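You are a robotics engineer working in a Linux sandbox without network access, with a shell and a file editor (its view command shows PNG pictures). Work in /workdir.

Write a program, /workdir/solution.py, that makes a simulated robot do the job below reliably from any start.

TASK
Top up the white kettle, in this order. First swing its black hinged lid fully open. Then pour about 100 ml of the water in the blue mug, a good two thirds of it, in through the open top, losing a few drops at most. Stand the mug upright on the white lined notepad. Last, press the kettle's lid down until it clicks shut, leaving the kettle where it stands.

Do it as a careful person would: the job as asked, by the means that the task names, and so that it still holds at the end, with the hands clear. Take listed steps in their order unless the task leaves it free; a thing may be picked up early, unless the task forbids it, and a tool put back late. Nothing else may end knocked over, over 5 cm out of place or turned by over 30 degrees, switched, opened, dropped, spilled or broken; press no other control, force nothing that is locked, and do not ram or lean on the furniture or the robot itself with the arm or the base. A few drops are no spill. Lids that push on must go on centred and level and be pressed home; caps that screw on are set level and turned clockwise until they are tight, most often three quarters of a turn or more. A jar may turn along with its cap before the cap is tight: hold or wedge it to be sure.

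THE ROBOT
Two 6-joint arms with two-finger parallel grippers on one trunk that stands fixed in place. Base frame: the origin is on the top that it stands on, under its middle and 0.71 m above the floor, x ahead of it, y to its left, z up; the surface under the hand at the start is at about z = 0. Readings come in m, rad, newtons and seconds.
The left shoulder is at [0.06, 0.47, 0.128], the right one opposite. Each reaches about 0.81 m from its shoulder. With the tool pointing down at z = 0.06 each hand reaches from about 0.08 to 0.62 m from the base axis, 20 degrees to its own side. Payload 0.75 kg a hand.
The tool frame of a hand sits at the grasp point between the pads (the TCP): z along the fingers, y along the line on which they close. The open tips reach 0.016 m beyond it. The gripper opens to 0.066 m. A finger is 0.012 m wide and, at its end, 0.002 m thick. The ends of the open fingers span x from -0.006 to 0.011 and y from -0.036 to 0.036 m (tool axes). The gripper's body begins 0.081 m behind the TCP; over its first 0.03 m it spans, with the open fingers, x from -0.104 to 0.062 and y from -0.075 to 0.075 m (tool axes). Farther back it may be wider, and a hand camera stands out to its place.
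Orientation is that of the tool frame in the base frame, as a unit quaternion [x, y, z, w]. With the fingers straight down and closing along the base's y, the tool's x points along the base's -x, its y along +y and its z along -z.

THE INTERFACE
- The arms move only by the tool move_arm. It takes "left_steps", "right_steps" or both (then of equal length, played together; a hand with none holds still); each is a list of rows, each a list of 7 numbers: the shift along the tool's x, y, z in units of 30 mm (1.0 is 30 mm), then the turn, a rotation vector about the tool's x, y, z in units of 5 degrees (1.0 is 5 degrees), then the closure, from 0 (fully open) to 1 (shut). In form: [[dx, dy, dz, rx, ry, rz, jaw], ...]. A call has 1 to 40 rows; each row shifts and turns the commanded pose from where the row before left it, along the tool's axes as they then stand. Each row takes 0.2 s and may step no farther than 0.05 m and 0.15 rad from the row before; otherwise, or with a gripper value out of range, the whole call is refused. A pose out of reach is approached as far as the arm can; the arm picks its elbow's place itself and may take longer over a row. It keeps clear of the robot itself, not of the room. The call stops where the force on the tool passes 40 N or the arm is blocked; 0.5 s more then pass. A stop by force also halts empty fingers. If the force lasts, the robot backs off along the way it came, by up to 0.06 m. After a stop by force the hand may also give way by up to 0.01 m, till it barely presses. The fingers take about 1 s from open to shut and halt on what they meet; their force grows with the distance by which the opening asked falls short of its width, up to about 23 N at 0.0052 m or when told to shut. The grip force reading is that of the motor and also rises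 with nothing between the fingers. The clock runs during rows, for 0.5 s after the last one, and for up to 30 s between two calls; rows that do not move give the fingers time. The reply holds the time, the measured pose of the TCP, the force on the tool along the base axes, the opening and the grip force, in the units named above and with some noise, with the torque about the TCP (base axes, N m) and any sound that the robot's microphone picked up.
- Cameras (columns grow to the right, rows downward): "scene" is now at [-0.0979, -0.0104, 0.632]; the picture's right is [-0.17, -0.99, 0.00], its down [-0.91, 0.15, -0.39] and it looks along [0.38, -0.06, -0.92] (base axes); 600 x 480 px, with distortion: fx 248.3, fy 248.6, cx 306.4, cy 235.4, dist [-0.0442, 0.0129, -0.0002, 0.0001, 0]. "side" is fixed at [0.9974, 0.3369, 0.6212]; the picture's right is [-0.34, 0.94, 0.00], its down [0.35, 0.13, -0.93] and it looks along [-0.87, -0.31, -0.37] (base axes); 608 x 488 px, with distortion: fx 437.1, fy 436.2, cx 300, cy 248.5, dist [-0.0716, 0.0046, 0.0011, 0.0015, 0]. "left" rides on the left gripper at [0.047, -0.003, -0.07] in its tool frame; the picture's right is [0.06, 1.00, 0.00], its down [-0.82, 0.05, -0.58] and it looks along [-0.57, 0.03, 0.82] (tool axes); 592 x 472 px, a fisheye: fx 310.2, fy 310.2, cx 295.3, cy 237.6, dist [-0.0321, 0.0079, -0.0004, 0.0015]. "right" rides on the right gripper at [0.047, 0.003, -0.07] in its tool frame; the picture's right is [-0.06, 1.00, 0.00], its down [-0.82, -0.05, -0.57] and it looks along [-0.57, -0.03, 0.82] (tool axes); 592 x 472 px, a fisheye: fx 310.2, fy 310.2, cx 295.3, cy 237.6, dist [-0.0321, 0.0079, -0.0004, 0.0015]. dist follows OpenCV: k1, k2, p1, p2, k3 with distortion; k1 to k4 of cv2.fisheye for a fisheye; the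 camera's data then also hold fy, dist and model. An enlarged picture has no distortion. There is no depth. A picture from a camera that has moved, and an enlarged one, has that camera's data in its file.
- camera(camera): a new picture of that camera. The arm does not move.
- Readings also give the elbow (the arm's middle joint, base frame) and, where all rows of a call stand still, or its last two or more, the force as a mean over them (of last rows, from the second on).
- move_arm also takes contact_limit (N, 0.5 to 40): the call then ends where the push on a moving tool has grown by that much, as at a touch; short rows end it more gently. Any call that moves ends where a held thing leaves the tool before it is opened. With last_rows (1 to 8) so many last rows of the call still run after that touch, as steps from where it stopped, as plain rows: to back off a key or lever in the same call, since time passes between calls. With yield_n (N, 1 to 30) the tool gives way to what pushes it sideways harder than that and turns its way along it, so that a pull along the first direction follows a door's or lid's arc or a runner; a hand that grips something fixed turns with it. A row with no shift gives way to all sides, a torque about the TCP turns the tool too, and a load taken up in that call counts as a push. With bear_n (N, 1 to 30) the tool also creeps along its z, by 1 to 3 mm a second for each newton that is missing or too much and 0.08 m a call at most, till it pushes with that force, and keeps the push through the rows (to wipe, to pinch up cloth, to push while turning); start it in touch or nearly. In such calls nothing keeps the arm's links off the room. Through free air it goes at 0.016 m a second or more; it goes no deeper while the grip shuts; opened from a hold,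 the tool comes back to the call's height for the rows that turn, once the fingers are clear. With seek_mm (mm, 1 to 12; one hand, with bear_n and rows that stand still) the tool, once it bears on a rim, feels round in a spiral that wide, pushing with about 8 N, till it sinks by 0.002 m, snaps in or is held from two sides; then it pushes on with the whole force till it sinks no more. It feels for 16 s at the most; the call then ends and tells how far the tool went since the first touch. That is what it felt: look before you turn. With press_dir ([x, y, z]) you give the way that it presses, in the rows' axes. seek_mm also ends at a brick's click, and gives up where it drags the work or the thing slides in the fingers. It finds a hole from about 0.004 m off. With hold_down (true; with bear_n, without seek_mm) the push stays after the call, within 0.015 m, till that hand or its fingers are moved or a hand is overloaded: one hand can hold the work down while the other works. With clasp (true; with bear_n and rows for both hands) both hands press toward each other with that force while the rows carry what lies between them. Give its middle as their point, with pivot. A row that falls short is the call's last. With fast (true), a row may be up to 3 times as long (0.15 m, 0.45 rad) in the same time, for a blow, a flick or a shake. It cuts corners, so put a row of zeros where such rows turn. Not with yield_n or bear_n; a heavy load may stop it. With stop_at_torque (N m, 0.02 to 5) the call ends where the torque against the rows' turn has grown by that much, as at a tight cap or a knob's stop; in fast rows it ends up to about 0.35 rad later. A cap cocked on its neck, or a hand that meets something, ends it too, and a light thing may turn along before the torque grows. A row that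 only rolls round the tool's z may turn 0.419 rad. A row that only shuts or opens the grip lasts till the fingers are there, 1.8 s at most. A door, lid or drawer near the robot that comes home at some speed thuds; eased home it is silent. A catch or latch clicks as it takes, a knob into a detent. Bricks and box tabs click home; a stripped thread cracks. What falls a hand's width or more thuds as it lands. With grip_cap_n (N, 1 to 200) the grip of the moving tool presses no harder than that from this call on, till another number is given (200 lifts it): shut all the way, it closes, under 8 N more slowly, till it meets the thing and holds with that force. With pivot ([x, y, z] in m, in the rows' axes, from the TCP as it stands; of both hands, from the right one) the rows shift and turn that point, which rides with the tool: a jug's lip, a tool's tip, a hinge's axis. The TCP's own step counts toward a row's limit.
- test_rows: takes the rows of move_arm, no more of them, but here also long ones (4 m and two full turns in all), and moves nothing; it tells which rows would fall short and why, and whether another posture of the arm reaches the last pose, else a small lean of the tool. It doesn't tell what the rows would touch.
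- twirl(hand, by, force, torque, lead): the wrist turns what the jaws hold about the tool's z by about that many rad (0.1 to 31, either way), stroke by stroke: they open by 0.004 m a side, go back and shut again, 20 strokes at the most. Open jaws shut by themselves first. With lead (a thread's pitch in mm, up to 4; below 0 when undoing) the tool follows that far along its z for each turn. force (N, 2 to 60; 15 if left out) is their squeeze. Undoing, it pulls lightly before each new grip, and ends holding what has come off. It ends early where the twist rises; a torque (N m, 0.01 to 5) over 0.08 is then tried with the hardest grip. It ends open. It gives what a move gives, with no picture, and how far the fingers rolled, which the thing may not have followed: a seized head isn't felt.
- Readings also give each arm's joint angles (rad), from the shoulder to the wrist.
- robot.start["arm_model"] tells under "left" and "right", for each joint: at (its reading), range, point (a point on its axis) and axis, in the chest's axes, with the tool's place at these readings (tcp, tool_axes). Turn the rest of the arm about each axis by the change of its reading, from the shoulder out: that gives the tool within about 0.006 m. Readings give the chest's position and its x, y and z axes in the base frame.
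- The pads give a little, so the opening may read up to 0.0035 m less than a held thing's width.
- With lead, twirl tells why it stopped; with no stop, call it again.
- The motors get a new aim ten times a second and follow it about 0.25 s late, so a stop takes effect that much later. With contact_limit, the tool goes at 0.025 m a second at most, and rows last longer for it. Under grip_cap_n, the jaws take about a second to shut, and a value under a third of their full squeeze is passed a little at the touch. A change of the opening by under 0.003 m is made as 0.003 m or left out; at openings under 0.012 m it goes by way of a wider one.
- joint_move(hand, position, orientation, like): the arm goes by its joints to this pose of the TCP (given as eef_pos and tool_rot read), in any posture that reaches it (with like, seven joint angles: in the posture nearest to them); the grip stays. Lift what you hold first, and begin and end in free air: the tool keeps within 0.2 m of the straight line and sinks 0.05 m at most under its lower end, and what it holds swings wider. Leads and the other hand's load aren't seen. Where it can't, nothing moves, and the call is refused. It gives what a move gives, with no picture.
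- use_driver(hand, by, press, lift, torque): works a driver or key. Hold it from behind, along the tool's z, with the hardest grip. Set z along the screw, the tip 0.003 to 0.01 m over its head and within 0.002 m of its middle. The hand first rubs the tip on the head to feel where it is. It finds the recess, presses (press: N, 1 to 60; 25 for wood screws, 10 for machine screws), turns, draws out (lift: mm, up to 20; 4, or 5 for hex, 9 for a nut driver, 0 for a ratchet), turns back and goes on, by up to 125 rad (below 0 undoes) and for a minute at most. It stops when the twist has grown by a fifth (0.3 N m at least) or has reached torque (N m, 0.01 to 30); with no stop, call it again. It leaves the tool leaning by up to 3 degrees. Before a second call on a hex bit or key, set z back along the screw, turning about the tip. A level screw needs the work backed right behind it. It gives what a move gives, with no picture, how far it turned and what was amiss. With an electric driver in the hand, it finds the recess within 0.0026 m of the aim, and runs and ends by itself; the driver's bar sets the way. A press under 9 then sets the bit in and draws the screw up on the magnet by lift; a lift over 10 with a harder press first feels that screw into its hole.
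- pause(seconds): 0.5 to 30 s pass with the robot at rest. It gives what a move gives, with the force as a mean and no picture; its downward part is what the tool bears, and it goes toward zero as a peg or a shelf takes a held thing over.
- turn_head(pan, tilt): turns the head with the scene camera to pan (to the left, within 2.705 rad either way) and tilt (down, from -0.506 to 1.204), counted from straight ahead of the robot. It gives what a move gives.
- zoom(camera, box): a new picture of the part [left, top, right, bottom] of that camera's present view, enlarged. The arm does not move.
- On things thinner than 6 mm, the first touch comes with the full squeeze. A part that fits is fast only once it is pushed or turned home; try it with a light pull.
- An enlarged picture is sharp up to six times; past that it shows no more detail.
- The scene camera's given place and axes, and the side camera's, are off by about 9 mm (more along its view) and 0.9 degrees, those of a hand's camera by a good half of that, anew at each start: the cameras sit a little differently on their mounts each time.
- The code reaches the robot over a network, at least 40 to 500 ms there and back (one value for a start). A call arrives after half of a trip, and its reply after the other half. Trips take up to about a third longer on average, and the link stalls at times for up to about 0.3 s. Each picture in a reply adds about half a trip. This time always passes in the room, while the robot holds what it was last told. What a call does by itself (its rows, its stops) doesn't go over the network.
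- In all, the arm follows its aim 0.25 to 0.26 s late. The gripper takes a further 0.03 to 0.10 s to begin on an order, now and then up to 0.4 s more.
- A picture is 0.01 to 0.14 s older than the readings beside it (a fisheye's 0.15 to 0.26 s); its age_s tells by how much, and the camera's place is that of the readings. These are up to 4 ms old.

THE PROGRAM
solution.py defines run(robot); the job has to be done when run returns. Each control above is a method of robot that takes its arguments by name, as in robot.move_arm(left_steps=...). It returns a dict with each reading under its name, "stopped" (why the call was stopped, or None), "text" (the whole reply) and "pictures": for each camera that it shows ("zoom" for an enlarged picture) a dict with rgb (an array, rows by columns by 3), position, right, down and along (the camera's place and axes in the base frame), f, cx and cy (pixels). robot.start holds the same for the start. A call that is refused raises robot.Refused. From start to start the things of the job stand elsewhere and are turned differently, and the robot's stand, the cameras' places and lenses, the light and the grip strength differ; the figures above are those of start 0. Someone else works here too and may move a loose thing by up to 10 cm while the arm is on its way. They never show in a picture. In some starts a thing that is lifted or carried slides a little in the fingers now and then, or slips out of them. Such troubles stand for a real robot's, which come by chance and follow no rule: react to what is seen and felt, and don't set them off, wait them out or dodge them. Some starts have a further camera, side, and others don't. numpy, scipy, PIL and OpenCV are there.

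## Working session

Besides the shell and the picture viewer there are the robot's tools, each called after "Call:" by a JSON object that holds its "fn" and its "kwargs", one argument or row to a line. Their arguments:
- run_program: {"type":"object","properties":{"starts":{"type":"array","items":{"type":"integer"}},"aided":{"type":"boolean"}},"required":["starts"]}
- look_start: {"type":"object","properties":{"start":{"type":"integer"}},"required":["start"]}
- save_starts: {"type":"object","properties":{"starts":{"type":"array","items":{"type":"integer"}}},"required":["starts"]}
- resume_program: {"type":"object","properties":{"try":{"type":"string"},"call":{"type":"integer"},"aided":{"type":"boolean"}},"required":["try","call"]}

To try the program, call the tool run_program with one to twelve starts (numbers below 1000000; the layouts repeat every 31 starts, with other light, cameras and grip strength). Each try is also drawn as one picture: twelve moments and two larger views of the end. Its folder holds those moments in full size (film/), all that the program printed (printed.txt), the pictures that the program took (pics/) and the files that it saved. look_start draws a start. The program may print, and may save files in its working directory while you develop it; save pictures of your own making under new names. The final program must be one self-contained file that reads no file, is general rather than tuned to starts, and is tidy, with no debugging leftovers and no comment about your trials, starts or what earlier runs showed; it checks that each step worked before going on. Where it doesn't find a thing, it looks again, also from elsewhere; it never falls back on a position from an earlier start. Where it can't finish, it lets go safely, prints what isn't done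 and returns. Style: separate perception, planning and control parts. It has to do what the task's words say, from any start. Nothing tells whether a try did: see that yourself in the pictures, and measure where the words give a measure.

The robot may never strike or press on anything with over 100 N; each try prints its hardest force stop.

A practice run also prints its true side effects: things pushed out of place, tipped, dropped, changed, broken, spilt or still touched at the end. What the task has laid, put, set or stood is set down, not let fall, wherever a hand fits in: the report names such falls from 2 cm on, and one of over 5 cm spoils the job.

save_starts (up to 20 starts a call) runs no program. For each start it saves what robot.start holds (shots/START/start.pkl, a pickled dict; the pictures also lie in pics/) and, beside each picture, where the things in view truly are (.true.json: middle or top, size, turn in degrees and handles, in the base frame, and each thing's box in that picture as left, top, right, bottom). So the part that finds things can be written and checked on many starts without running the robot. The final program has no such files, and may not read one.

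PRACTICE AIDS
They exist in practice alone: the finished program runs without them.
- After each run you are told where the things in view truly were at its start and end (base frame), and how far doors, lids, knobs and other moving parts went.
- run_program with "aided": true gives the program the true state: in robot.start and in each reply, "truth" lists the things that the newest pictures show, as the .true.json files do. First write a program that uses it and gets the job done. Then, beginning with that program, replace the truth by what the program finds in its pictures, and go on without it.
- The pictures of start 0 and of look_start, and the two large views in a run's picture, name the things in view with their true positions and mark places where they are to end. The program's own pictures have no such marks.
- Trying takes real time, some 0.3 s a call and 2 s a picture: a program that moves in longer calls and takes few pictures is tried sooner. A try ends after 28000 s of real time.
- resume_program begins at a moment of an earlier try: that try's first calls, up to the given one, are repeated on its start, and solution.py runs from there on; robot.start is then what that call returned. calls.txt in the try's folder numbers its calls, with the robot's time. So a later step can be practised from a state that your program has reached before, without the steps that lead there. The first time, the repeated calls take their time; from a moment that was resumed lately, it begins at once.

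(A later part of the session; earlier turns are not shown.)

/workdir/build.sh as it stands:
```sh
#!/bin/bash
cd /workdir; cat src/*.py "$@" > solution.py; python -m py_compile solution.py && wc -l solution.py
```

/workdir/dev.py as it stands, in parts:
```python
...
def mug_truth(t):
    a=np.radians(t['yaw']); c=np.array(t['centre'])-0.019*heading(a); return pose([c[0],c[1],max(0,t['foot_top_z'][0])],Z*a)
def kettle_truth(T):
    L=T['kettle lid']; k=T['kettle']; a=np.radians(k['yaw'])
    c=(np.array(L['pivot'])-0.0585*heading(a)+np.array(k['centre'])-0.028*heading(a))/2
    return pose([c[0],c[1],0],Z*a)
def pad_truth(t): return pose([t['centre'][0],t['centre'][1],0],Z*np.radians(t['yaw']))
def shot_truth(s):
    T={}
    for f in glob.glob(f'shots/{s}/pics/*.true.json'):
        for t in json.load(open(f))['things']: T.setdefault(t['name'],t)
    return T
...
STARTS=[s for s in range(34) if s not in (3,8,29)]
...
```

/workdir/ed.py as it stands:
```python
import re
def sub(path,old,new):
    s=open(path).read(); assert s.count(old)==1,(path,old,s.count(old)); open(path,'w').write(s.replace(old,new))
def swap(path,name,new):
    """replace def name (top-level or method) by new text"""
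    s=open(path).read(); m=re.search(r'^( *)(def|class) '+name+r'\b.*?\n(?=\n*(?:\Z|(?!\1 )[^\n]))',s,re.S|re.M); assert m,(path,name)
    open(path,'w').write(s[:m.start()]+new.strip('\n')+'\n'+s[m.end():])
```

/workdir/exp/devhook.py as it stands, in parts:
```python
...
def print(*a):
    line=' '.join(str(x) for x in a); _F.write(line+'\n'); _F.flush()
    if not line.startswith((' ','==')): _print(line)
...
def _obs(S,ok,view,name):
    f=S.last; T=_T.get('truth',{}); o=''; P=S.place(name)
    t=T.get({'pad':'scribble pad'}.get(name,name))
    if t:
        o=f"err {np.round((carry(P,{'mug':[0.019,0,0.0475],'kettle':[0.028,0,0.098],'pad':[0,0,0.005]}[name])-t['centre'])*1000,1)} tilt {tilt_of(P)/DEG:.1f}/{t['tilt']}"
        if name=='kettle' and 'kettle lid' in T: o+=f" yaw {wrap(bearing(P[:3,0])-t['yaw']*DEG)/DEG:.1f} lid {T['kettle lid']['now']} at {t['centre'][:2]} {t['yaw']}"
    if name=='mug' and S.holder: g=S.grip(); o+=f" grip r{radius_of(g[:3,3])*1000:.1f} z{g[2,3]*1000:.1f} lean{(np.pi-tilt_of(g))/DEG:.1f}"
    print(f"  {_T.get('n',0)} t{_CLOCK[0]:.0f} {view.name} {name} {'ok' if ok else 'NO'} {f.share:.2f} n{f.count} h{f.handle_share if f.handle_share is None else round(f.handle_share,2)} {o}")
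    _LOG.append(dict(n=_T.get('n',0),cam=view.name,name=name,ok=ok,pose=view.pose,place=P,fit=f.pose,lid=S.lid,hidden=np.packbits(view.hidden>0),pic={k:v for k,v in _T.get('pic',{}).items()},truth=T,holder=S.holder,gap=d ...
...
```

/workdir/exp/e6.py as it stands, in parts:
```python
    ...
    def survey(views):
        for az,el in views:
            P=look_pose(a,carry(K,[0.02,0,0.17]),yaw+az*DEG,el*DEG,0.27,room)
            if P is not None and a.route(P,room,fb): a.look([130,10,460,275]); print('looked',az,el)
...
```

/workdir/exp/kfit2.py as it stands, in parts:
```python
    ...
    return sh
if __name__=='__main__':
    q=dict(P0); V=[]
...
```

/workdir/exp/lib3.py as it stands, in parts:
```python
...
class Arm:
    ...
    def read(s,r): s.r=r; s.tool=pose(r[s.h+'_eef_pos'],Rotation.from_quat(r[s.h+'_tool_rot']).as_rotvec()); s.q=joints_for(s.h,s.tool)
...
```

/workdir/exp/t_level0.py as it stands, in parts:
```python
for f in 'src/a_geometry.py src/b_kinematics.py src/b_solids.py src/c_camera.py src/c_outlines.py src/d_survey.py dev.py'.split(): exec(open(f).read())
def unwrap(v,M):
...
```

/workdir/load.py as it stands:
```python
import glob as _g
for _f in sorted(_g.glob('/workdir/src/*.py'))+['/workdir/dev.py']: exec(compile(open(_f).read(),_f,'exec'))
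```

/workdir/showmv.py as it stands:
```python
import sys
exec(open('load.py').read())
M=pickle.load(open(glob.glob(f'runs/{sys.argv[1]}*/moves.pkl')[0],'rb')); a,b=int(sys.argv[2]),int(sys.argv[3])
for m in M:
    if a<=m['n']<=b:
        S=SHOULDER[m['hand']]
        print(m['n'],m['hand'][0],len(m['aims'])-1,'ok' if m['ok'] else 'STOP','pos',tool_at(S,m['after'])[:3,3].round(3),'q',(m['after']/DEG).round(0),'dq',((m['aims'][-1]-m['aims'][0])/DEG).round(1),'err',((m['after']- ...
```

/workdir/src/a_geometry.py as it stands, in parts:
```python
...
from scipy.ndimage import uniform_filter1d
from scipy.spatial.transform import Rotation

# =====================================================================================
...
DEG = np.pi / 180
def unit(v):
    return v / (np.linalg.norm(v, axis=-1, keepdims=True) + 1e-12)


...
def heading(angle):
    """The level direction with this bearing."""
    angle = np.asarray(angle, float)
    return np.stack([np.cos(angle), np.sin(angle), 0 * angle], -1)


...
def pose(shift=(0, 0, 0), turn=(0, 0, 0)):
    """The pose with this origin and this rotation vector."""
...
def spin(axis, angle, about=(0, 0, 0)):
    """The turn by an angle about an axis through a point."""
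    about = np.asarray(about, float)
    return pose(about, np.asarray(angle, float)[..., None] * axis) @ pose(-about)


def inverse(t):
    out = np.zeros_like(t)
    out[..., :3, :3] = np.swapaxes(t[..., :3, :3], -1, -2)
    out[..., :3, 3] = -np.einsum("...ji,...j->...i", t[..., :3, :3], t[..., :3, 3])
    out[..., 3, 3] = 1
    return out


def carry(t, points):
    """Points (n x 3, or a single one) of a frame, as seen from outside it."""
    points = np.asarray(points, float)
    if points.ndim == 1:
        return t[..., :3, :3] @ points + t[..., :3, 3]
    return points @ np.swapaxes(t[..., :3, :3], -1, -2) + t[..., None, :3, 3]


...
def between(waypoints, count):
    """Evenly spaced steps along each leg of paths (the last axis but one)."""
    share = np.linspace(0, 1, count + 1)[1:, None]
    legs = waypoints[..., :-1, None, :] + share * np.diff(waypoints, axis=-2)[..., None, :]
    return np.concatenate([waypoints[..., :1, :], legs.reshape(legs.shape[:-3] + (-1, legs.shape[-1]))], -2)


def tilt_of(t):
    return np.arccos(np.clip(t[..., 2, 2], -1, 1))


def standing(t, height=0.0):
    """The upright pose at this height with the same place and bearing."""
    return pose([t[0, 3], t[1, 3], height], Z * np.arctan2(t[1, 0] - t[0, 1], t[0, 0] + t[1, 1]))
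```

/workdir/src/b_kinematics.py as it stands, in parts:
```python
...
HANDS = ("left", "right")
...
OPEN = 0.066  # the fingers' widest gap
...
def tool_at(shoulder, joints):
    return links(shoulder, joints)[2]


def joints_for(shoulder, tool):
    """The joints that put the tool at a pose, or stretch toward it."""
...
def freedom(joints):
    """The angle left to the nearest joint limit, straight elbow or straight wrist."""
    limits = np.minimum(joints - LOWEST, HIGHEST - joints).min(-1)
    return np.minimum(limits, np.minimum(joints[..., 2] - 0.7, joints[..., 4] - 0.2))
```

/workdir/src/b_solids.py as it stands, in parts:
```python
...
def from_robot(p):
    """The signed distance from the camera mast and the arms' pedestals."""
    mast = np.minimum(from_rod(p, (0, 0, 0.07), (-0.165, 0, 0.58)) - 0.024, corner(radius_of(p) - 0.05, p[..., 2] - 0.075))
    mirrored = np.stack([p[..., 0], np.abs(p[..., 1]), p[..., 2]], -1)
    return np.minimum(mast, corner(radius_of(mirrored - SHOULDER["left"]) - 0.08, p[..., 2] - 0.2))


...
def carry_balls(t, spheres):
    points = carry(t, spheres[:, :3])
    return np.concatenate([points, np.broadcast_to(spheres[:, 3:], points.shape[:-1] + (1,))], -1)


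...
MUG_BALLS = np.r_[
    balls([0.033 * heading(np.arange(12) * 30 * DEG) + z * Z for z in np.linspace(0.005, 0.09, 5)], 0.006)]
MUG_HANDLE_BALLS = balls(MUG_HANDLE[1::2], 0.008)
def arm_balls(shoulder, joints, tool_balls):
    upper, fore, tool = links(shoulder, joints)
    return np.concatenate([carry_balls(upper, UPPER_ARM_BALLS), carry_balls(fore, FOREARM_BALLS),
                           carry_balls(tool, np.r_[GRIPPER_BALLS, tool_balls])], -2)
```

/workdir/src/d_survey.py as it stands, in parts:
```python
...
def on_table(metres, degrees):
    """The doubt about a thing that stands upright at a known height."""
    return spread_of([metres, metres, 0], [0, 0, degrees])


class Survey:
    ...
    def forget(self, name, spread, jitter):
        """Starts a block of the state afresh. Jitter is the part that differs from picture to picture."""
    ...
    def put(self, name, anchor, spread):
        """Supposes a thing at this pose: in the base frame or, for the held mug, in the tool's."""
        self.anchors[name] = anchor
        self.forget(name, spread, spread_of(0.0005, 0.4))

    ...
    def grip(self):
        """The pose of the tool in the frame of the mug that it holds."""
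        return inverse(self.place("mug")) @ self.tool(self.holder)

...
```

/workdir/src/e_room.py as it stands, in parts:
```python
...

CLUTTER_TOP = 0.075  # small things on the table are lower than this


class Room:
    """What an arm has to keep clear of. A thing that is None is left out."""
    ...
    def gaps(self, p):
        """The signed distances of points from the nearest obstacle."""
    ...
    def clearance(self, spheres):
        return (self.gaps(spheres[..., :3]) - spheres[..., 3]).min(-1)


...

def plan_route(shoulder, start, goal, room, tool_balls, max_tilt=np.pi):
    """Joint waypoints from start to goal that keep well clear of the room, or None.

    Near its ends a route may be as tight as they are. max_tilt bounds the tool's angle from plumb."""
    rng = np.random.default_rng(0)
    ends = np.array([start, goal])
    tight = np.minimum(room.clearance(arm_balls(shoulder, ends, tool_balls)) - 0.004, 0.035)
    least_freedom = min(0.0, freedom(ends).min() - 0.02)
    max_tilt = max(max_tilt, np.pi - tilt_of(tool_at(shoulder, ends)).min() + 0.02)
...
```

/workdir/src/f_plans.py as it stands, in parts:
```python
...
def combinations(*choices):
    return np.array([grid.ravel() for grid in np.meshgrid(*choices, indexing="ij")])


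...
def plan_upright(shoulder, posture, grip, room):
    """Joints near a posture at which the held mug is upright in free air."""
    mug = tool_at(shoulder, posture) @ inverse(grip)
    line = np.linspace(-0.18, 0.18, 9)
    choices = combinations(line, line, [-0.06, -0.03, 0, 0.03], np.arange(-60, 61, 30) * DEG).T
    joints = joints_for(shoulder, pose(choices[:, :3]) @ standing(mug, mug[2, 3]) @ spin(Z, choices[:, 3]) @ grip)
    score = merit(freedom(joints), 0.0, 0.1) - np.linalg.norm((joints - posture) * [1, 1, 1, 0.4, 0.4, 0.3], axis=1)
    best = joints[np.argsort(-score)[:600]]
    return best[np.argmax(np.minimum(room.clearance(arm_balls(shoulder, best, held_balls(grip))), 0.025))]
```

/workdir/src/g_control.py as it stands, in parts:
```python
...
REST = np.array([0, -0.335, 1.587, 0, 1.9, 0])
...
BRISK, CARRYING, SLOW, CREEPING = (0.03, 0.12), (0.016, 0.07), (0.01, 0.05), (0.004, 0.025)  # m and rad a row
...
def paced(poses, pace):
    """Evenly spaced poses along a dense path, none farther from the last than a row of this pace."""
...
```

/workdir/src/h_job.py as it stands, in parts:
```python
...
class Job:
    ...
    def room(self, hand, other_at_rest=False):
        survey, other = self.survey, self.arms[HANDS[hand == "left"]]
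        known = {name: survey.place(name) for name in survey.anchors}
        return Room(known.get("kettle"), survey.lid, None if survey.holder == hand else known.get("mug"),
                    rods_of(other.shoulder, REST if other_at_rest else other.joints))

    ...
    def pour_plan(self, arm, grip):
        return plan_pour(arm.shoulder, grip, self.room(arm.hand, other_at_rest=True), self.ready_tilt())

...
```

```bash
cd /workdir && cut -c1-170 runs/019_start10/log.txt | sed -n 1,90p; python showmv.py 019_start10 40 60
```

```text
== take_stock @0   cpu 1
  2 t2 scene kettle ok 0.93 n127 h0.97 err [-2.9  1.7  0. ] tilt 0.0/0 yaw 0.1 lid -0.0 at [0.223, -0.15] -86.0
  3 t2 scene kettle ok 0.96 n131 h1.0 err [-3.   0.7  0. ] tilt 0.0/0 yaw 0.1 lid -0.0 at [0.223, -0.15] -86.0
  5 t11 scene mug ok 0.95 n112 h1.0 err [-1.6  1.4 -0.5] tilt 0.0/0
  6 t11 scene mug ok 0.98 n116 h1.0 err [-0.4  4.3 -0.5] tilt 0.0/0
  8 t16 scene pad ok 0.95 n61 hNone err [-2.6  4.1  0. ] tilt 0.0/0
  9 t16 scene pad ok 1.00 n72 hNone err [ 0.9 -2.2  0. ] tilt 0.0/0
== open_lid @9   cpu 13
    10 mv r 0.03  [-0.4  0.3 -0.4 -0.3 -0.   0.2]
  11 t23 right kettle ok 0.88 n116 h0.95 err [ 2.3 -1.2  0. ] tilt 0.0/0 yaw 0.2 lid -0.0 at [0.223, -0.15] -86.0
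    12 mv r 0.03  [ 0.9  1.9 -1.6  0.2  0.2  0.2]
  13 t27 right kettle ok 0.95 n71 h0.85 err [ 2.6 -0.7  0. ] tilt 0.0/0 yaw 0.1 lid -0.0 at [0.223, -0.15] -86.0
    14 mv r 0.03  [ 0.4 -1.2 -0.  -0.   0.1 -0.3]
  15 t34 right kettle ok 0.95 n55 hNone err [ 2.5 -0.9  0. ] tilt 0.0/0 yaw 0.0 lid -0.0 at [0.223, -0.15] -86.0
    16 mv r 0.01  [ 0.5 -0.6  0.3 -0.   0.2  0.4]
  17 t36 right kettle ok 0.94 n50 hNone err [ 2.5 -0.9  0. ] tilt 0.0/0 yaw 0.0 lid -0.0 at [0.223, -0.15] -86.0
    18 mv r 0.01  [-0.5 -0.8  1.   0.  -0.1 -0.3]
    19 mv r 0.01  [-0.4 -0.2  2.   0.  -0.1  0.2]
    20 mv r 0.01  [ 0.   0.  -2.1  0.  -0.1  0.1]
    21 mv r 0.01  [ 0.3  0.7 -0.7 -0.2  0.  -0.2]
    fingers right (0,) 0.0233
== swing_lid @22 right {'turn': 180, 'shut_lean': 0, 'open_lean': 0} cpu 15
    23 mv r 0.006 T [-0.1  0.2  1.3  0.2 -0.3 -0.2]
    fingers right (0.04,) 0.0403
    25 mv r 0.01  [-0.6 -1.   0.2  0.  -0.1 -0.3]
  26 t57 right kettle ok 0.81 n38 hNone err [ 2.7 -2.2  0. ] tilt 0.0/0 yaw -0.1 lid 82.0 at [0.223, -0.15] -86.0
    lid_angle_seen 82.0
== pour_water @27   cpu 15
== open_lid @27   cpu 15
    28 mv r 0.03  [-0.2 -0.3 -0.3  0.3  0.3 -0.1]
  29 t67 right kettle ok 0.74 n111 h0.94 err [ 2.3 -2.1  0. ] tilt 0.0/0 yaw 1.2 lid 82.0 at [0.223, -0.15] -86.0
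== take_mug @29 right  cpu 19
    30 mv r 0.03  [ 1.5  1.9  1.2  0.2  0.  -0.2]
  31 t72 right mug ok 0.99 n123 h1.0 err [ 3.4 -5.7 -0.5] tilt 0.0/0
    32 mv r 0.03  [ 0.3 -1.1  0.7 -0.2  0.2 -0.1]
  33 t76 right mug ok 0.95 n175 hNone err [ 3.7 -5.7 -0.5] tilt 0.0/0
    34 mv r 0.01  [-0.4 -0.5  0.1 -0.2  0.1  0.2]
  35 t78 right mug ok 0.97 n169 hNone err [ 3.8 -5.8 -0.5] tilt 0.0/0
    36 mv r 0.01  [-0.9 -1.5  0.6  0.1  0.1 -0.1]
    37 mv r 0.01  [ 0.3  0.7 -1.1  0.   0.1 -0. ]
    fingers right (0,) 0.0036
  39 t84 right mug ok 1.00 n102 hNone err [ 3.8 -6.5 -1. ] tilt 0.3/1 grip r36.1 z77.0 lean0.2
    40 mv r 0.01  [ 1.2  0.4  0.3  0.2 -0.4 -0. ]
  41 t88 right mug ok 0.99 n104 hNone err [ 3.7 -6.  -1. ] tilt 0.5/1 grip r36.1 z77.3 lean0.1
    42 mv r 0.016  [ 0.4  0.6  0.9  0.3 -0.4 -0. ]
  43 t90 right mug ok 0.98 n103 hNone err [ 3.3 -6.2 -1.5] tilt 0.4/1 grip r36.1 z77.3 lean0.0
    water_seen 136.2544968109368
== tip @43 right lip 68 askew -30 way 270 0.0 0.02 to 78.9 cpu 24
    45 mv r 0.016  [ 1.7  0.6 -1.4 -0.3  0.2 -0.1]
  46 t102 scene kettle ok 0.79 n148 h0.91 err [ 2.2 -1.9  0. ] tilt 0.0/0 yaw 0.7 lid 82.0 at [0.223, -0.15] -86.0
    lid_angle_seen 82.0
  47 t102 right mug ok 0.93 n98 hNone err [ 1.8 -4.6  0.2] tilt 48.0/48 grip r36.1 z77.1 lean0.0
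    48 mv r 0.004  [-0.9  0.7 -0.6 -0.   0.   0.1]
    49 mv r 0.02  [ 0.7  1.5 -0.3  0.4  0.1  0.1]
  51 t114 right mug ok 0.98 n101 hNone err [ 1.8 -5.4 -1.5] tilt 79.0/79 grip r36.1 z76.5 lean0.1
    52 mv r 0.01  [ 0.   1.5  0.3  0.2 -0.   0.3]
    54 mv r 0.01  [-0.1 -0.6  0.1 -0.1  0.1 -0.2]
    55 mv r 0.01  [-0.8  1.3 -0.2 -0.1 -0.2 -0.3]
   reached 79.0 holds 21.6
    56 mv r 0.016  [ 0.5  0.4  3.1  0.6 -0.3 -0. ]
    57 mv r 0.01  [ 0.1 -0.3 -2.9 -0.4  0.1 -0. ]
  58 t128 right mug ok 0.97 n102 hNone err [ 3.3 -4.4  0.9] tilt 0.8/1 grip r36.1 z77.0 lean0.1
    water_seen 34.264048510346136
poured about 102 of 136 ml
== stand_mug @58   cpu 26
  59 t128 scene pad ok 1.00 n72 hNone err [ 3.1 -4.4 -0. ] tilt 0.0/0
== set_down @59 right  cpu 27
stand_mug: the right arm has no free route
== take_stock @59   cpu 28
  60 t128 scene kettle ok 0.79 n119 h0.94 err [ 2.6 -2.3  0. ] tilt 0.0/0 yaw 0.6 lid 81.9 at [0.223, -0.15] -86.0
  61 t128 scene pad ok 1.00 n71 hNone err [ 3.5 -5.   0. ] tilt 0.0/0
== stand_mug @61   cpu 28
  62 t128 scene pad ok 1.00 n71 hNone err [ 3.8 -5.4  0. ] tilt 0.0/0
== set_down @62 right  cpu 29
stand_mug: the right arm has no free route
== take_stock @62   cpu 30
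  63 t128 scene kettle ok 0.78 n117 h0.94 err [ 3.  -2.7  0. ] tilt 0.0/0 yaw 0.6 lid 81.9 at [0.223, -0.15] -86.0
  64 t128 scene pad ok 1.00 n71 hNone err [ 3.9 -5.6  0. ] tilt 0.0/0
== stand_mug @64   cpu 31
  65 t128 scene pad ok 1.00 n71 hNone err [ 4.1 -5.8  0. ] tilt 0.0/0
== set_down @65 right  cpu 31
stand_mug: the right arm has no free route
== take_stock @65   cpu 32
  66 t128 scene kettle ok 0.77 n115 h0.89 err [ 3.2 -2.8  0. ] tilt 0.0/0 yaw 0.5 lid 81.9 at [0.223, -0.15] -86.0
  67 t128 scene pad ok 1.00 n72 hNone err [ 4.2 -5.9  0. ] tilt 0.0/0
== stand_mug @67   cpu 33
  68 t128 scene pad ok 1.00 n73 hNone err [ 4.4 -6.   0. ] tilt 0.0/0
== set_down @68 right  cpu 33
stand_mug: the right arm has no free route
== take_stock @68   cpu 34
40 r 14 ok pos [ 0.09  -0.278  0.19 ] q [ 80. -30. 126.   1.  86. -30.] dq [  0.6  -9.3 -17.7  -0.2  24.7   0.8] err [-0.2  1.3  1.  -0.1 -0.2 -0.2] gap 0.0036 F [1.6, 2.3, -12.0]
42 r 2 ok pos [ 0.092 -0.278  0.19 ] q [ 79. -30. 126.   2.  86. -30.] dq [-1.1  0.8  0.   0.5  0.2 -1.1] err [ 0.3  0.6  0.9 -0.5 -0.4  0.4] gap 0.0036 F [-1.8, -2.2, -8.5]
45 r 49 ok pos [ 0.298 -0.07   0.337] q [ 76.  10.  68. -43.  87. -43.] dq [ -2.4  39.9 -57.3 -46.3   0.1 -12.4] err [-0.1  0.9  0.7  1.1  0.4 -0.1] gap 0.0036 F [-4.5, -15.1, -13.8]
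48 r 14 ok pos [ 0.281 -0.086  0.308] q [ 78.   5.  80. -44.  83. -36.] dq [ 2.  -6.8 12.7 -1.2 -3.7  7.1] err [-0.1  2.8  0.1  1.1  0.3 -0.2] gap 0.0036 F [3.8, 17.3, 2.5]
49 r 15 ok pos [ 0.258 -0.09   0.288] q [ 90.   5. 103. -79.  84.  -5.] dq [ 11.4   2.1  22.7 -34.6   1.5  31. ] err [-0.2  0.6 -0.   1.2 -0.6  0.2] gap 0.0036 F [1.5, 0.6, 1.1]
50 r 10 ok pos [ 0.258 -0.09   0.287] q [ 90.   5. 103. -79.  84.  -5.] dq [0. 0. 0. 0. 0. 0.] err [-0.2  0.7 -0.1  1.4 -0.4 -0.1] gap 0.0036 F [1.7, -0.3, 0.5]
52 r 14 ok pos [ 0.283 -0.085  0.308] q [ 78.   5.  80. -44.  83. -36.] dq [-11.7   0.1 -23.5  35.2  -1.2 -31.5] err [ 0.1  0.6  0.9  0.5 -0.3  0.1] gap 0.0036 F [-1.8, -11.6, -10.0]
53 r 4 ok pos [ 0.283 -0.085  0.308] q [ 78.   5.  80. -44.  83. -36.] dq [0. 0. 0. 0. 0. 0.] err [ 0.1  0.6  0.9  0.5 -0.3  0. ] gap 0.0036 F [-3.9, -11.1, -8.1]
54 r 2 ok pos [ 0.281 -0.086  0.308] q [ 78.   5.  80. -44.  83. -36.] dq [ 0.4 -0.6  0.7 -0.2  0.4  0.5] err [-0.2  1.2  0.2  0.7  0.  -0.3] gap 0.0036 F [0.9, -2.2, -3.9]
55 r 6 ok pos [ 0.298 -0.069  0.337] q [ 77.  10.  68. -44.  87. -43.] dq [ -2.3   5.3 -12.6   1.2   3.4  -7.2] err [0.4 0.9 0.6 0.2 0.4 0.4] gap 0.0036 F [-4.0, -15.7, -13.3]
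56 r 19 ok pos [ 0.19  -0.08   0.318] q [ 71.  15.  52.   2. 114. -15.] dq [ -5.6   5.4 -15.4  45.9  26.9  27.9] err [ 0.1  0.6  0.4 -0.2 -0.1 -0.2] gap 0.0036 F [-3.6, -7.3, -8.3]
57 r 2 ok pos [ 0.19  -0.08   0.315] q [ 71.  16.  52.   2. 114. -15.] dq [-0.   0.8 -1.2  0.1  1.  -0. ] err [ 0.1  0.6  1.1 -0.2 -0.4 -0.2] gap 0.0036 F [-5.8, -18.7, -16.8]
```

View /workdir/runs/019_start10/film.png

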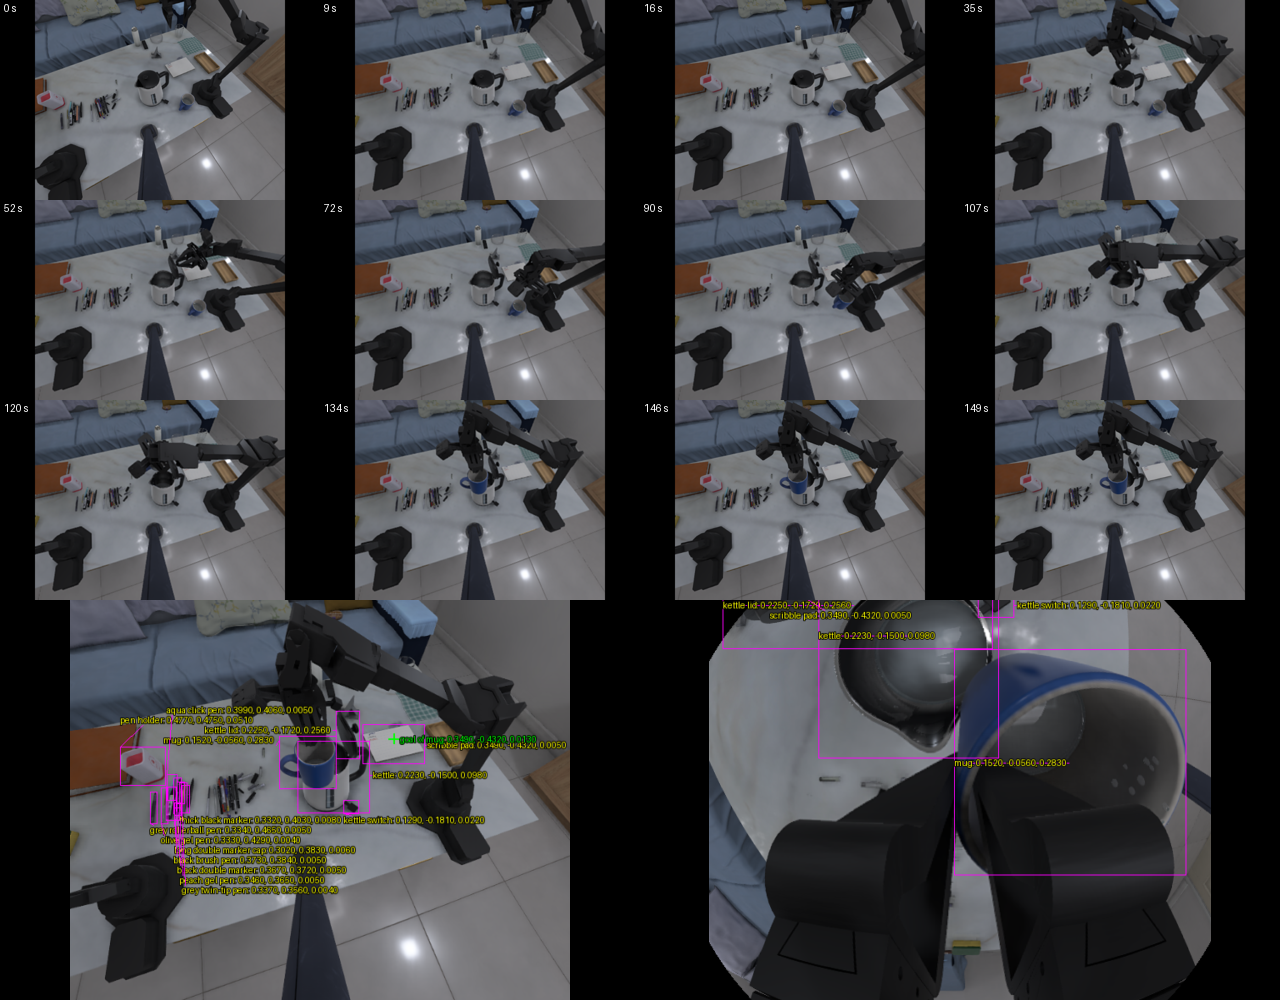

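```bash
cd /workdir && python - <<'E'
from ed import *
sub('src/a_geometry.py','''from scipy.spatial.transform import Rotation
''','''from scipy.sparse import csr_matrix
from scipy.sparse.csgraph import dijkstra
from scipy.spatial.distance import cdist
from scipy.spatial.transform import Rotation
''')
sub('src/e_room.py','''CLUTTER_TOP = 0.075  # small things on the table are lower than this
''','''CLUTTER_TOP = 0.075  # small things on the table are lower than this
JOINT_WEIGHTS = np.array([1, 1, 1, 0.4, 0.4, 0.3])  # how much each joint's turn adds to a route's length
''')
sub('src/f_plans.py','(joints - posture) * [1, 1, 1, 0.4, 0.4, 0.3]','(joints - posture) * JOINT_WEIGHTS')
swap('src/e_room.py','plan_route','''
def postures_round(shoulder, start, goal, count):
    """Random postures at all distances from the straight way between two."""
    rng = np.random.default_rng(count)
    tools = tool_at(shoulder, start + rng.uniform(-0.2, 1.2, (count, 1)).clip(0, 1) * (goal - start))
    steps = rng.uniform(0.1, 1, (count, 1)) * rng.normal(size=(count, 6)) * [0.2, 0.2, 0.12, 0.3, 0.3, 0.5]
    return joints_for(shoulder, pose(tools[:, :3, 3] + steps[:, :3], steps[:, 3:]) @ pose(-tools[:, :3, 3]) @ tools)


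def shortest_route(lengths, legs):
    """The nodes from the first to the second along these legs, or none at all."""
    graph = csr_matrix((lengths[tuple(legs.T)] + 0.05, tuple(legs.T)), shape=lengths.shape)
    onward = dijkstra(graph, directed=False, indices=1, return_predecessors=True)[1]
    route = [0]
    while onward[route[-1]] >= 0:
        route.append(onward[route[-1]])
    return np.array(route if route[-1] == 1 else [], int)


def plan_route(shoulder, start, goal, room, tool_balls, max_tilt=np.pi):
    """Joint waypoints from start to goal that keep well clear of the room, or None.

    Near its ends a route may be as tight as they are. max_tilt bounds the tool's angle from plumb."""
    ends = np.array([start, goal])
    tight = room.clearance(arm_balls(shoulder, ends, tool_balls)) - 0.004
    least_freedom = min(0.0, freedom(ends).min() - 0.02)
    max_tilt = max(max_tilt, np.pi - tilt_of(tool_at(shoulder, ends)).min() + 0.02)

    def passable(joints, margin):
        tool = tool_at(shoulder, joints)
        away = np.linalg.norm(tool[..., None, :3, 3] - tool_at(shoulder, ends)[:, :3, 3], axis=-1)
        clear = room.clearance(arm_balls(shoulder, joints, tool_balls)) >= np.minimum((tight + 0.2 * away).min(-1), margin)
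        return clear & (freedom(joints) >= least_freedom) & (np.pi - tilt_of(tool) <= max_tilt)

    def free_legs(nodes, legs, steps, margin):
        batches = np.array_split(legs, 1 + len(legs) * steps // 2000)
        return np.concatenate([batch[passable(between(nodes[batch], steps), margin).all(-1)] for batch in batches])

    if passable(between(ends, 40), 0.035).all():
        return ends
    for count, margin in ((600, 0.035), (2000, 0.03), (3000, 0.02)):
        nodes = postures_round(shoulder, start, goal, count)
        nodes = np.r_[ends, nodes[passable(nodes, margin + 0.005)]]
        lengths = cdist(nodes * JOINT_WEIGHTS, nodes * JOINT_WEIGHTS)
        near = lengths.argsort(1).argsort(1) <= np.where(np.arange(len(nodes)) < 2, count // 5, 8)[:, None]
        route = shortest_route(lengths, free_legs(nodes, np.argwhere(np.triu(near | near.T, 1)), 6, margin))
        if len(route):
            short_cuts = route[np.transpose(np.triu_indices(len(route), 1))]
            route = shortest_route(lengths, free_legs(nodes, short_cuts, 30, margin - 0.003))
        if len(route):
            return nodes[route]
    return None
''')
E
cat > exp/offline.py <<'E'
"""The job's planning against an ideal robot and perfect sight."""
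exec(open('load.py').read())
import sys
class FakeSurvey(Survey):
    def __init__(s,K,M,P):
        s.slots,s.anchors={},{}; s.state,s.jitter,s.doubt=np.zeros(0),np.zeros(0),np.zeros((0,0))
        s.read={h:REST.copy() for h in HANDS}; s.gap={h:OPEN for h in HANDS}; s.holder,s.lid,s.clicked=None,0.0,False; s.mounts={}
        for h,y in zip(HANDS,(-1,1)):
            for k,n in (('joints',6),('stand',3),('mount',6)): s.forget((h,k),np.full(n,1e-3),np.full(n,1e-3))
            ax=np.stack([unit(np.array([-0.06*y,1,0])),unit(np.array([-0.82,-0.05*y,-0.575])),unit(np.array([-0.57,-0.03*y,0.82]))],1)
            s.mounts[h]=pose([0.047,0.003*y,-0.07],Rotation.from_matrix(ax).as_rotvec())
        for n,p in (('kettle',K),('mug',M),('pad',P)): s.put(n,p,on_table(0.001,1))
    def observe(s,*a): return True
    def find(s,*a): return True
    def mask(s,*a): pass
class FakeArm(Arm):
    def move(s,way,pace,touching=False):
        J=between(np.r_[[s.joints],np.reshape(way,(-1,6))],20); T=tool_at(s.shoulder,J); JOB.rows+=len(paced(T,pace))+3
        JOB.free=min(JOB.free,freedom(J).min())
        if pace in (BRISK,CARRYING): JOB.vias=max(JOB.vias,len(np.reshape(way,(-1,6)))-1)
        if s.holds_mug and touching and (T[-1]@inverse(s.survey.grip()))[2,3]<0.0: return
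        s.survey.read[s.hand]=J[-1]
        if touching and not s.holds_mug and s.survey.lid==0 and JOB.poured: s.survey.clicked=True
    def send(s,*a,**k): pass
    def set_fingers(s,gap,force=200):
        s.gap=gap; s.survey.gap[s.hand]=gap or (0.023 if force==12 else 0.005); return s.survey.gap[s.hand]
class FakeEyes:
    def look(s,*a): return None
    close_up=aim_head=look
class FakeJob(Job):
    def __init__(s,K,M,P):
        global JOB; JOB=s; s.rows=0; s.free=9; s.vias=0; s.poured=False; s.picks=0; s.note=''
        s.survey=FakeSurvey(K,M,P); s.eyes=FakeEyes(); s.arms={h:FakeArm(None,s.survey,h) for h in HANDS}
        s.vantages={h:[] for h in HANDS}; s.ways_out={}; s.water_at_first=s.water=s.tipped_to=None
    def see_lid(s,*v): return True
    def check_grip(s,arm): return None
    def tip(s,arm,pour,t):
        s.note+=f' pour{arm.hand[0]}{s.pour_plan(arm,s.survey.grip())[0]:.1f}'; Job.tip(s,arm,pour,t); s.poured=True
    def take_mug(s,*a): s.picks+=1; Job.take_mug(s,*a)
    def swing_lid(s,arm,sw,a): s.note+=f' lid{arm.hand[0]}({sw.turn/DEG:.0f},{sw.shut_lean/DEG:.0f},{sw.open_lean/DEG:.0f})'; Job.swing_lid(s,arm,sw,a)
water_seen=lambda *a: 36 if JOB.poured else 136
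def clutter_on(view,spots): return np.where((np.abs(spots[:,1])>0.25)|(spots[:,0]<-0.03),1.0,0)
def layout(s):
    T=shot_truth(s); return [kettle_truth(T),standing(mug_truth(T['mug'])),pad_truth(T['scribble pad'])]
def trial(L,tag):
    j=FakeJob(*L); t=time.process_time(); res='ok'
    for st in (j.open_lid,j.pour_water,j.stand_mug,j.shut_lid,j.clear_away):
        try:
            import io,contextlib
            with contextlib.redirect_stdout(io.StringIO()): st()
        except Hitch as h: res=f'FAIL {st.__name__}: {h}'; break
    print(tag,res,f'picks {j.picks} t{j.rows*0.2:.0f} free {j.free:.2f} vias {j.vias} cpu {time.process_time()-t:.0f}',j.note,flush=True); return j
if __name__=='__main__' and len(sys.argv)>1:
    part=int(sys.argv[1])
    for s in [s for s in STARTS if s<31][part::2]: trial(layout(s),s)
E
export OMP_NUM_THREADS=1; (python exp/offline.py 0 > /tmp/o0.txt 2>&1 & python exp/offline.py 1 > /tmp/o1.txt 2>&1; wait); cat /tmp/o0.txt /tmp/o1.txt | sort -n
```

```text
0 ok picks 1 t117 free 0.15 vias 1 cpu 11  lidl(330,20,20) pourr3.5 lidl(330,20,20)
1 ok picks 3 t187 free 0.07 vias 2 cpu 11  lidr(30,40,20) pourl3.5 lidr(165,-30,20)
2 ok picks 3 t197 free 0.13 vias 2 cpu 12  lidr(180,-40,-10) pourl3.3 lidr(180,-40,-10)
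4 ok picks 1 t117 free 0.02 vias 2 cpu 10  lidr(315,20,20) pourr3.5 lidr(315,20,20)
5 ok picks 1 t130 free 0.10 vias 1 cpu 6  lidl(150,-30,-30) pourr2.4 lidl(150,-30,-30)
6 ok picks 1 t117 free 0.10 vias 1 cpu 3  lidl(255,-40,-40) pourr2.7 lidl(255,-40,-40)
7 ok picks 1 t123 free 0.24 vias 1 cpu 10  lidl(210,-30,-30) pourr3.2 lidl(210,-30,-30)
9 ok picks 3 t185 free 0.13 vias 1 cpu 8  lidr(150,-50,-30) pourl3.0 lidr(150,-50,-30)
10 ok picks 1 t121 free 0.19 vias 4 cpu 12  lidr(180,0,0) pourr3.5 lidr(180,0,0)
11 ok picks 1 t114 free 0.26 vias 1 cpu 9  lidl(330,30,20) pourr3.6 lidl(330,30,20)
12 ok picks 1 t121 free 0.06 vias 1 cpu 9  lidl(75,30,30) pourr3.6 lidl(75,30,30)
13 ok picks 1 t107 free 0.09 vias 2 cpu 8  lidr(285,40,40) pourr3.3 lidr(285,40,40)
14 ok picks 3 t207 free 0.01 vias 3 cpu 11  lidl(315,20,20) pourl3.5 lidl(315,20,20)
15 ok picks 2 t155 free 0.12 vias 1 cpu 13  lidr(90,-50,-60) pourl3.6 lidr(90,-50,-60)
16 ok picks 3 t196 free 0.08 vias 3 cpu 10  lidl(45,-50,-50) pourl3.6 lidl(45,-50,-50)
17 ok picks 1 t133 free 0.14 vias 1 cpu 6  lidl(135,40,40) pourr2.9 lidl(135,40,40)
18 ok picks 1 t125 free 0.12 vias 1 cpu 10  lidl(180,-40,-10) pourr3.3 lidl(180,-40,-10)
19 ok picks 3 t199 free 0.07 vias 2 cpu 11  lidl(75,-50,-50) pourl3.6 lidl(75,-50,-50)
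20 ok picks 1 t123 free 0.22 vias 1 cpu 7  lidl(210,-30,-30) pourr3.2 lidl(210,-30,-30)
21 ok picks 3 t182 free 0.10 vias 1 cpu 10  lidl(285,-80,-90) pourl3.6 lidl(285,-80,-90)
22 ok picks 1 t122 free 0.18 vias 1 cpu 11  lidl(30,20,20) pourr3.6 lidl(30,20,20)
23 ok picks 1 t106 free 0.12 vias 2 cpu 9  lidr(285,40,40) pourr3.2 lidr(285,40,40)
24 ok picks 1 t132 free 0.18 vias 1 cpu 8  lidl(180,-10,-10) pourr3.2 lidl(180,-10,-10)
25 ok picks 1 t124 free 0.29 vias 1 cpu 8  lidl(45,30,20) pourr3.6 lidl(45,30,20)
26 ok picks 3 t195 free 0.13 vias 2 cpu 14  lidl(75,-40,-40) pourl3.4 lidl(75,-40,-40)
27 ok picks 1 t121 free 0.05 vias 2 cpu 9  lidr(210,-20,-20) pourr3.3 lidr(210,-20,-20)
28 ok picks 3 t195 free 0.06 vias 4 cpu 20  lidl(210,20,20) pourl3.5 lidl(210,20,20)
30 ok picks 1 t134 free -0.16 vias 1 cpu 10  lidl(150,-30,-30) pourr3.2 lidl(150,-30,-30)
```

```bash
cd /workdir && ./build.sh exp/devhook.py && cat > exp/off_rand.py <<'E'
import sys; ARG=sys.argv[1:]; sys.argv=sys.argv[:1]
exec(open('exp/offline.py').read())
def shifted(seed):
    rng=np.random.default_rng(seed); LS=[s for s in STARTS if s<31]; s=LS[seed%len(LS)]
    for _ in range(1000):
        L=layout(s); i=rng.choice([0,1,1,2]); d=heading(rng.uniform(0,7))*rng.uniform(0.04,0.1)
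        L[i]=pose(d)@L[i]@spin(Z,rng.normal()*15*DEG); K,M,P=L
        padpts=carry(P,combinations(np.linspace(-.1,.1,9),np.linspace(-.07,.07,7),[0.005]).T)
        if Room(K,0,floor=None).clearance(carry_balls(M,np.r_[MUG_BALLS,MUG_HANDLE_BALLS]))>0.015 and Room(K,0,M,floor=None).gaps(padpts).min()>0.005 and from_robot(carry(K,0.05*Z))>0.12 and M[0,3]>-0.01: return L,f"{seed} L{s} {'KMP'[i]} {d[:2].round(2)}"
if ARG:
    for seed in range(*map(int,ARG)): trial(*shifted(seed))
E
export OMP_NUM_THREADS=1; nohup nice python exp/off_rand.py 0 150 > /tmp/r0.txt 2>&1 &
```

```text
1866 solution.py
```

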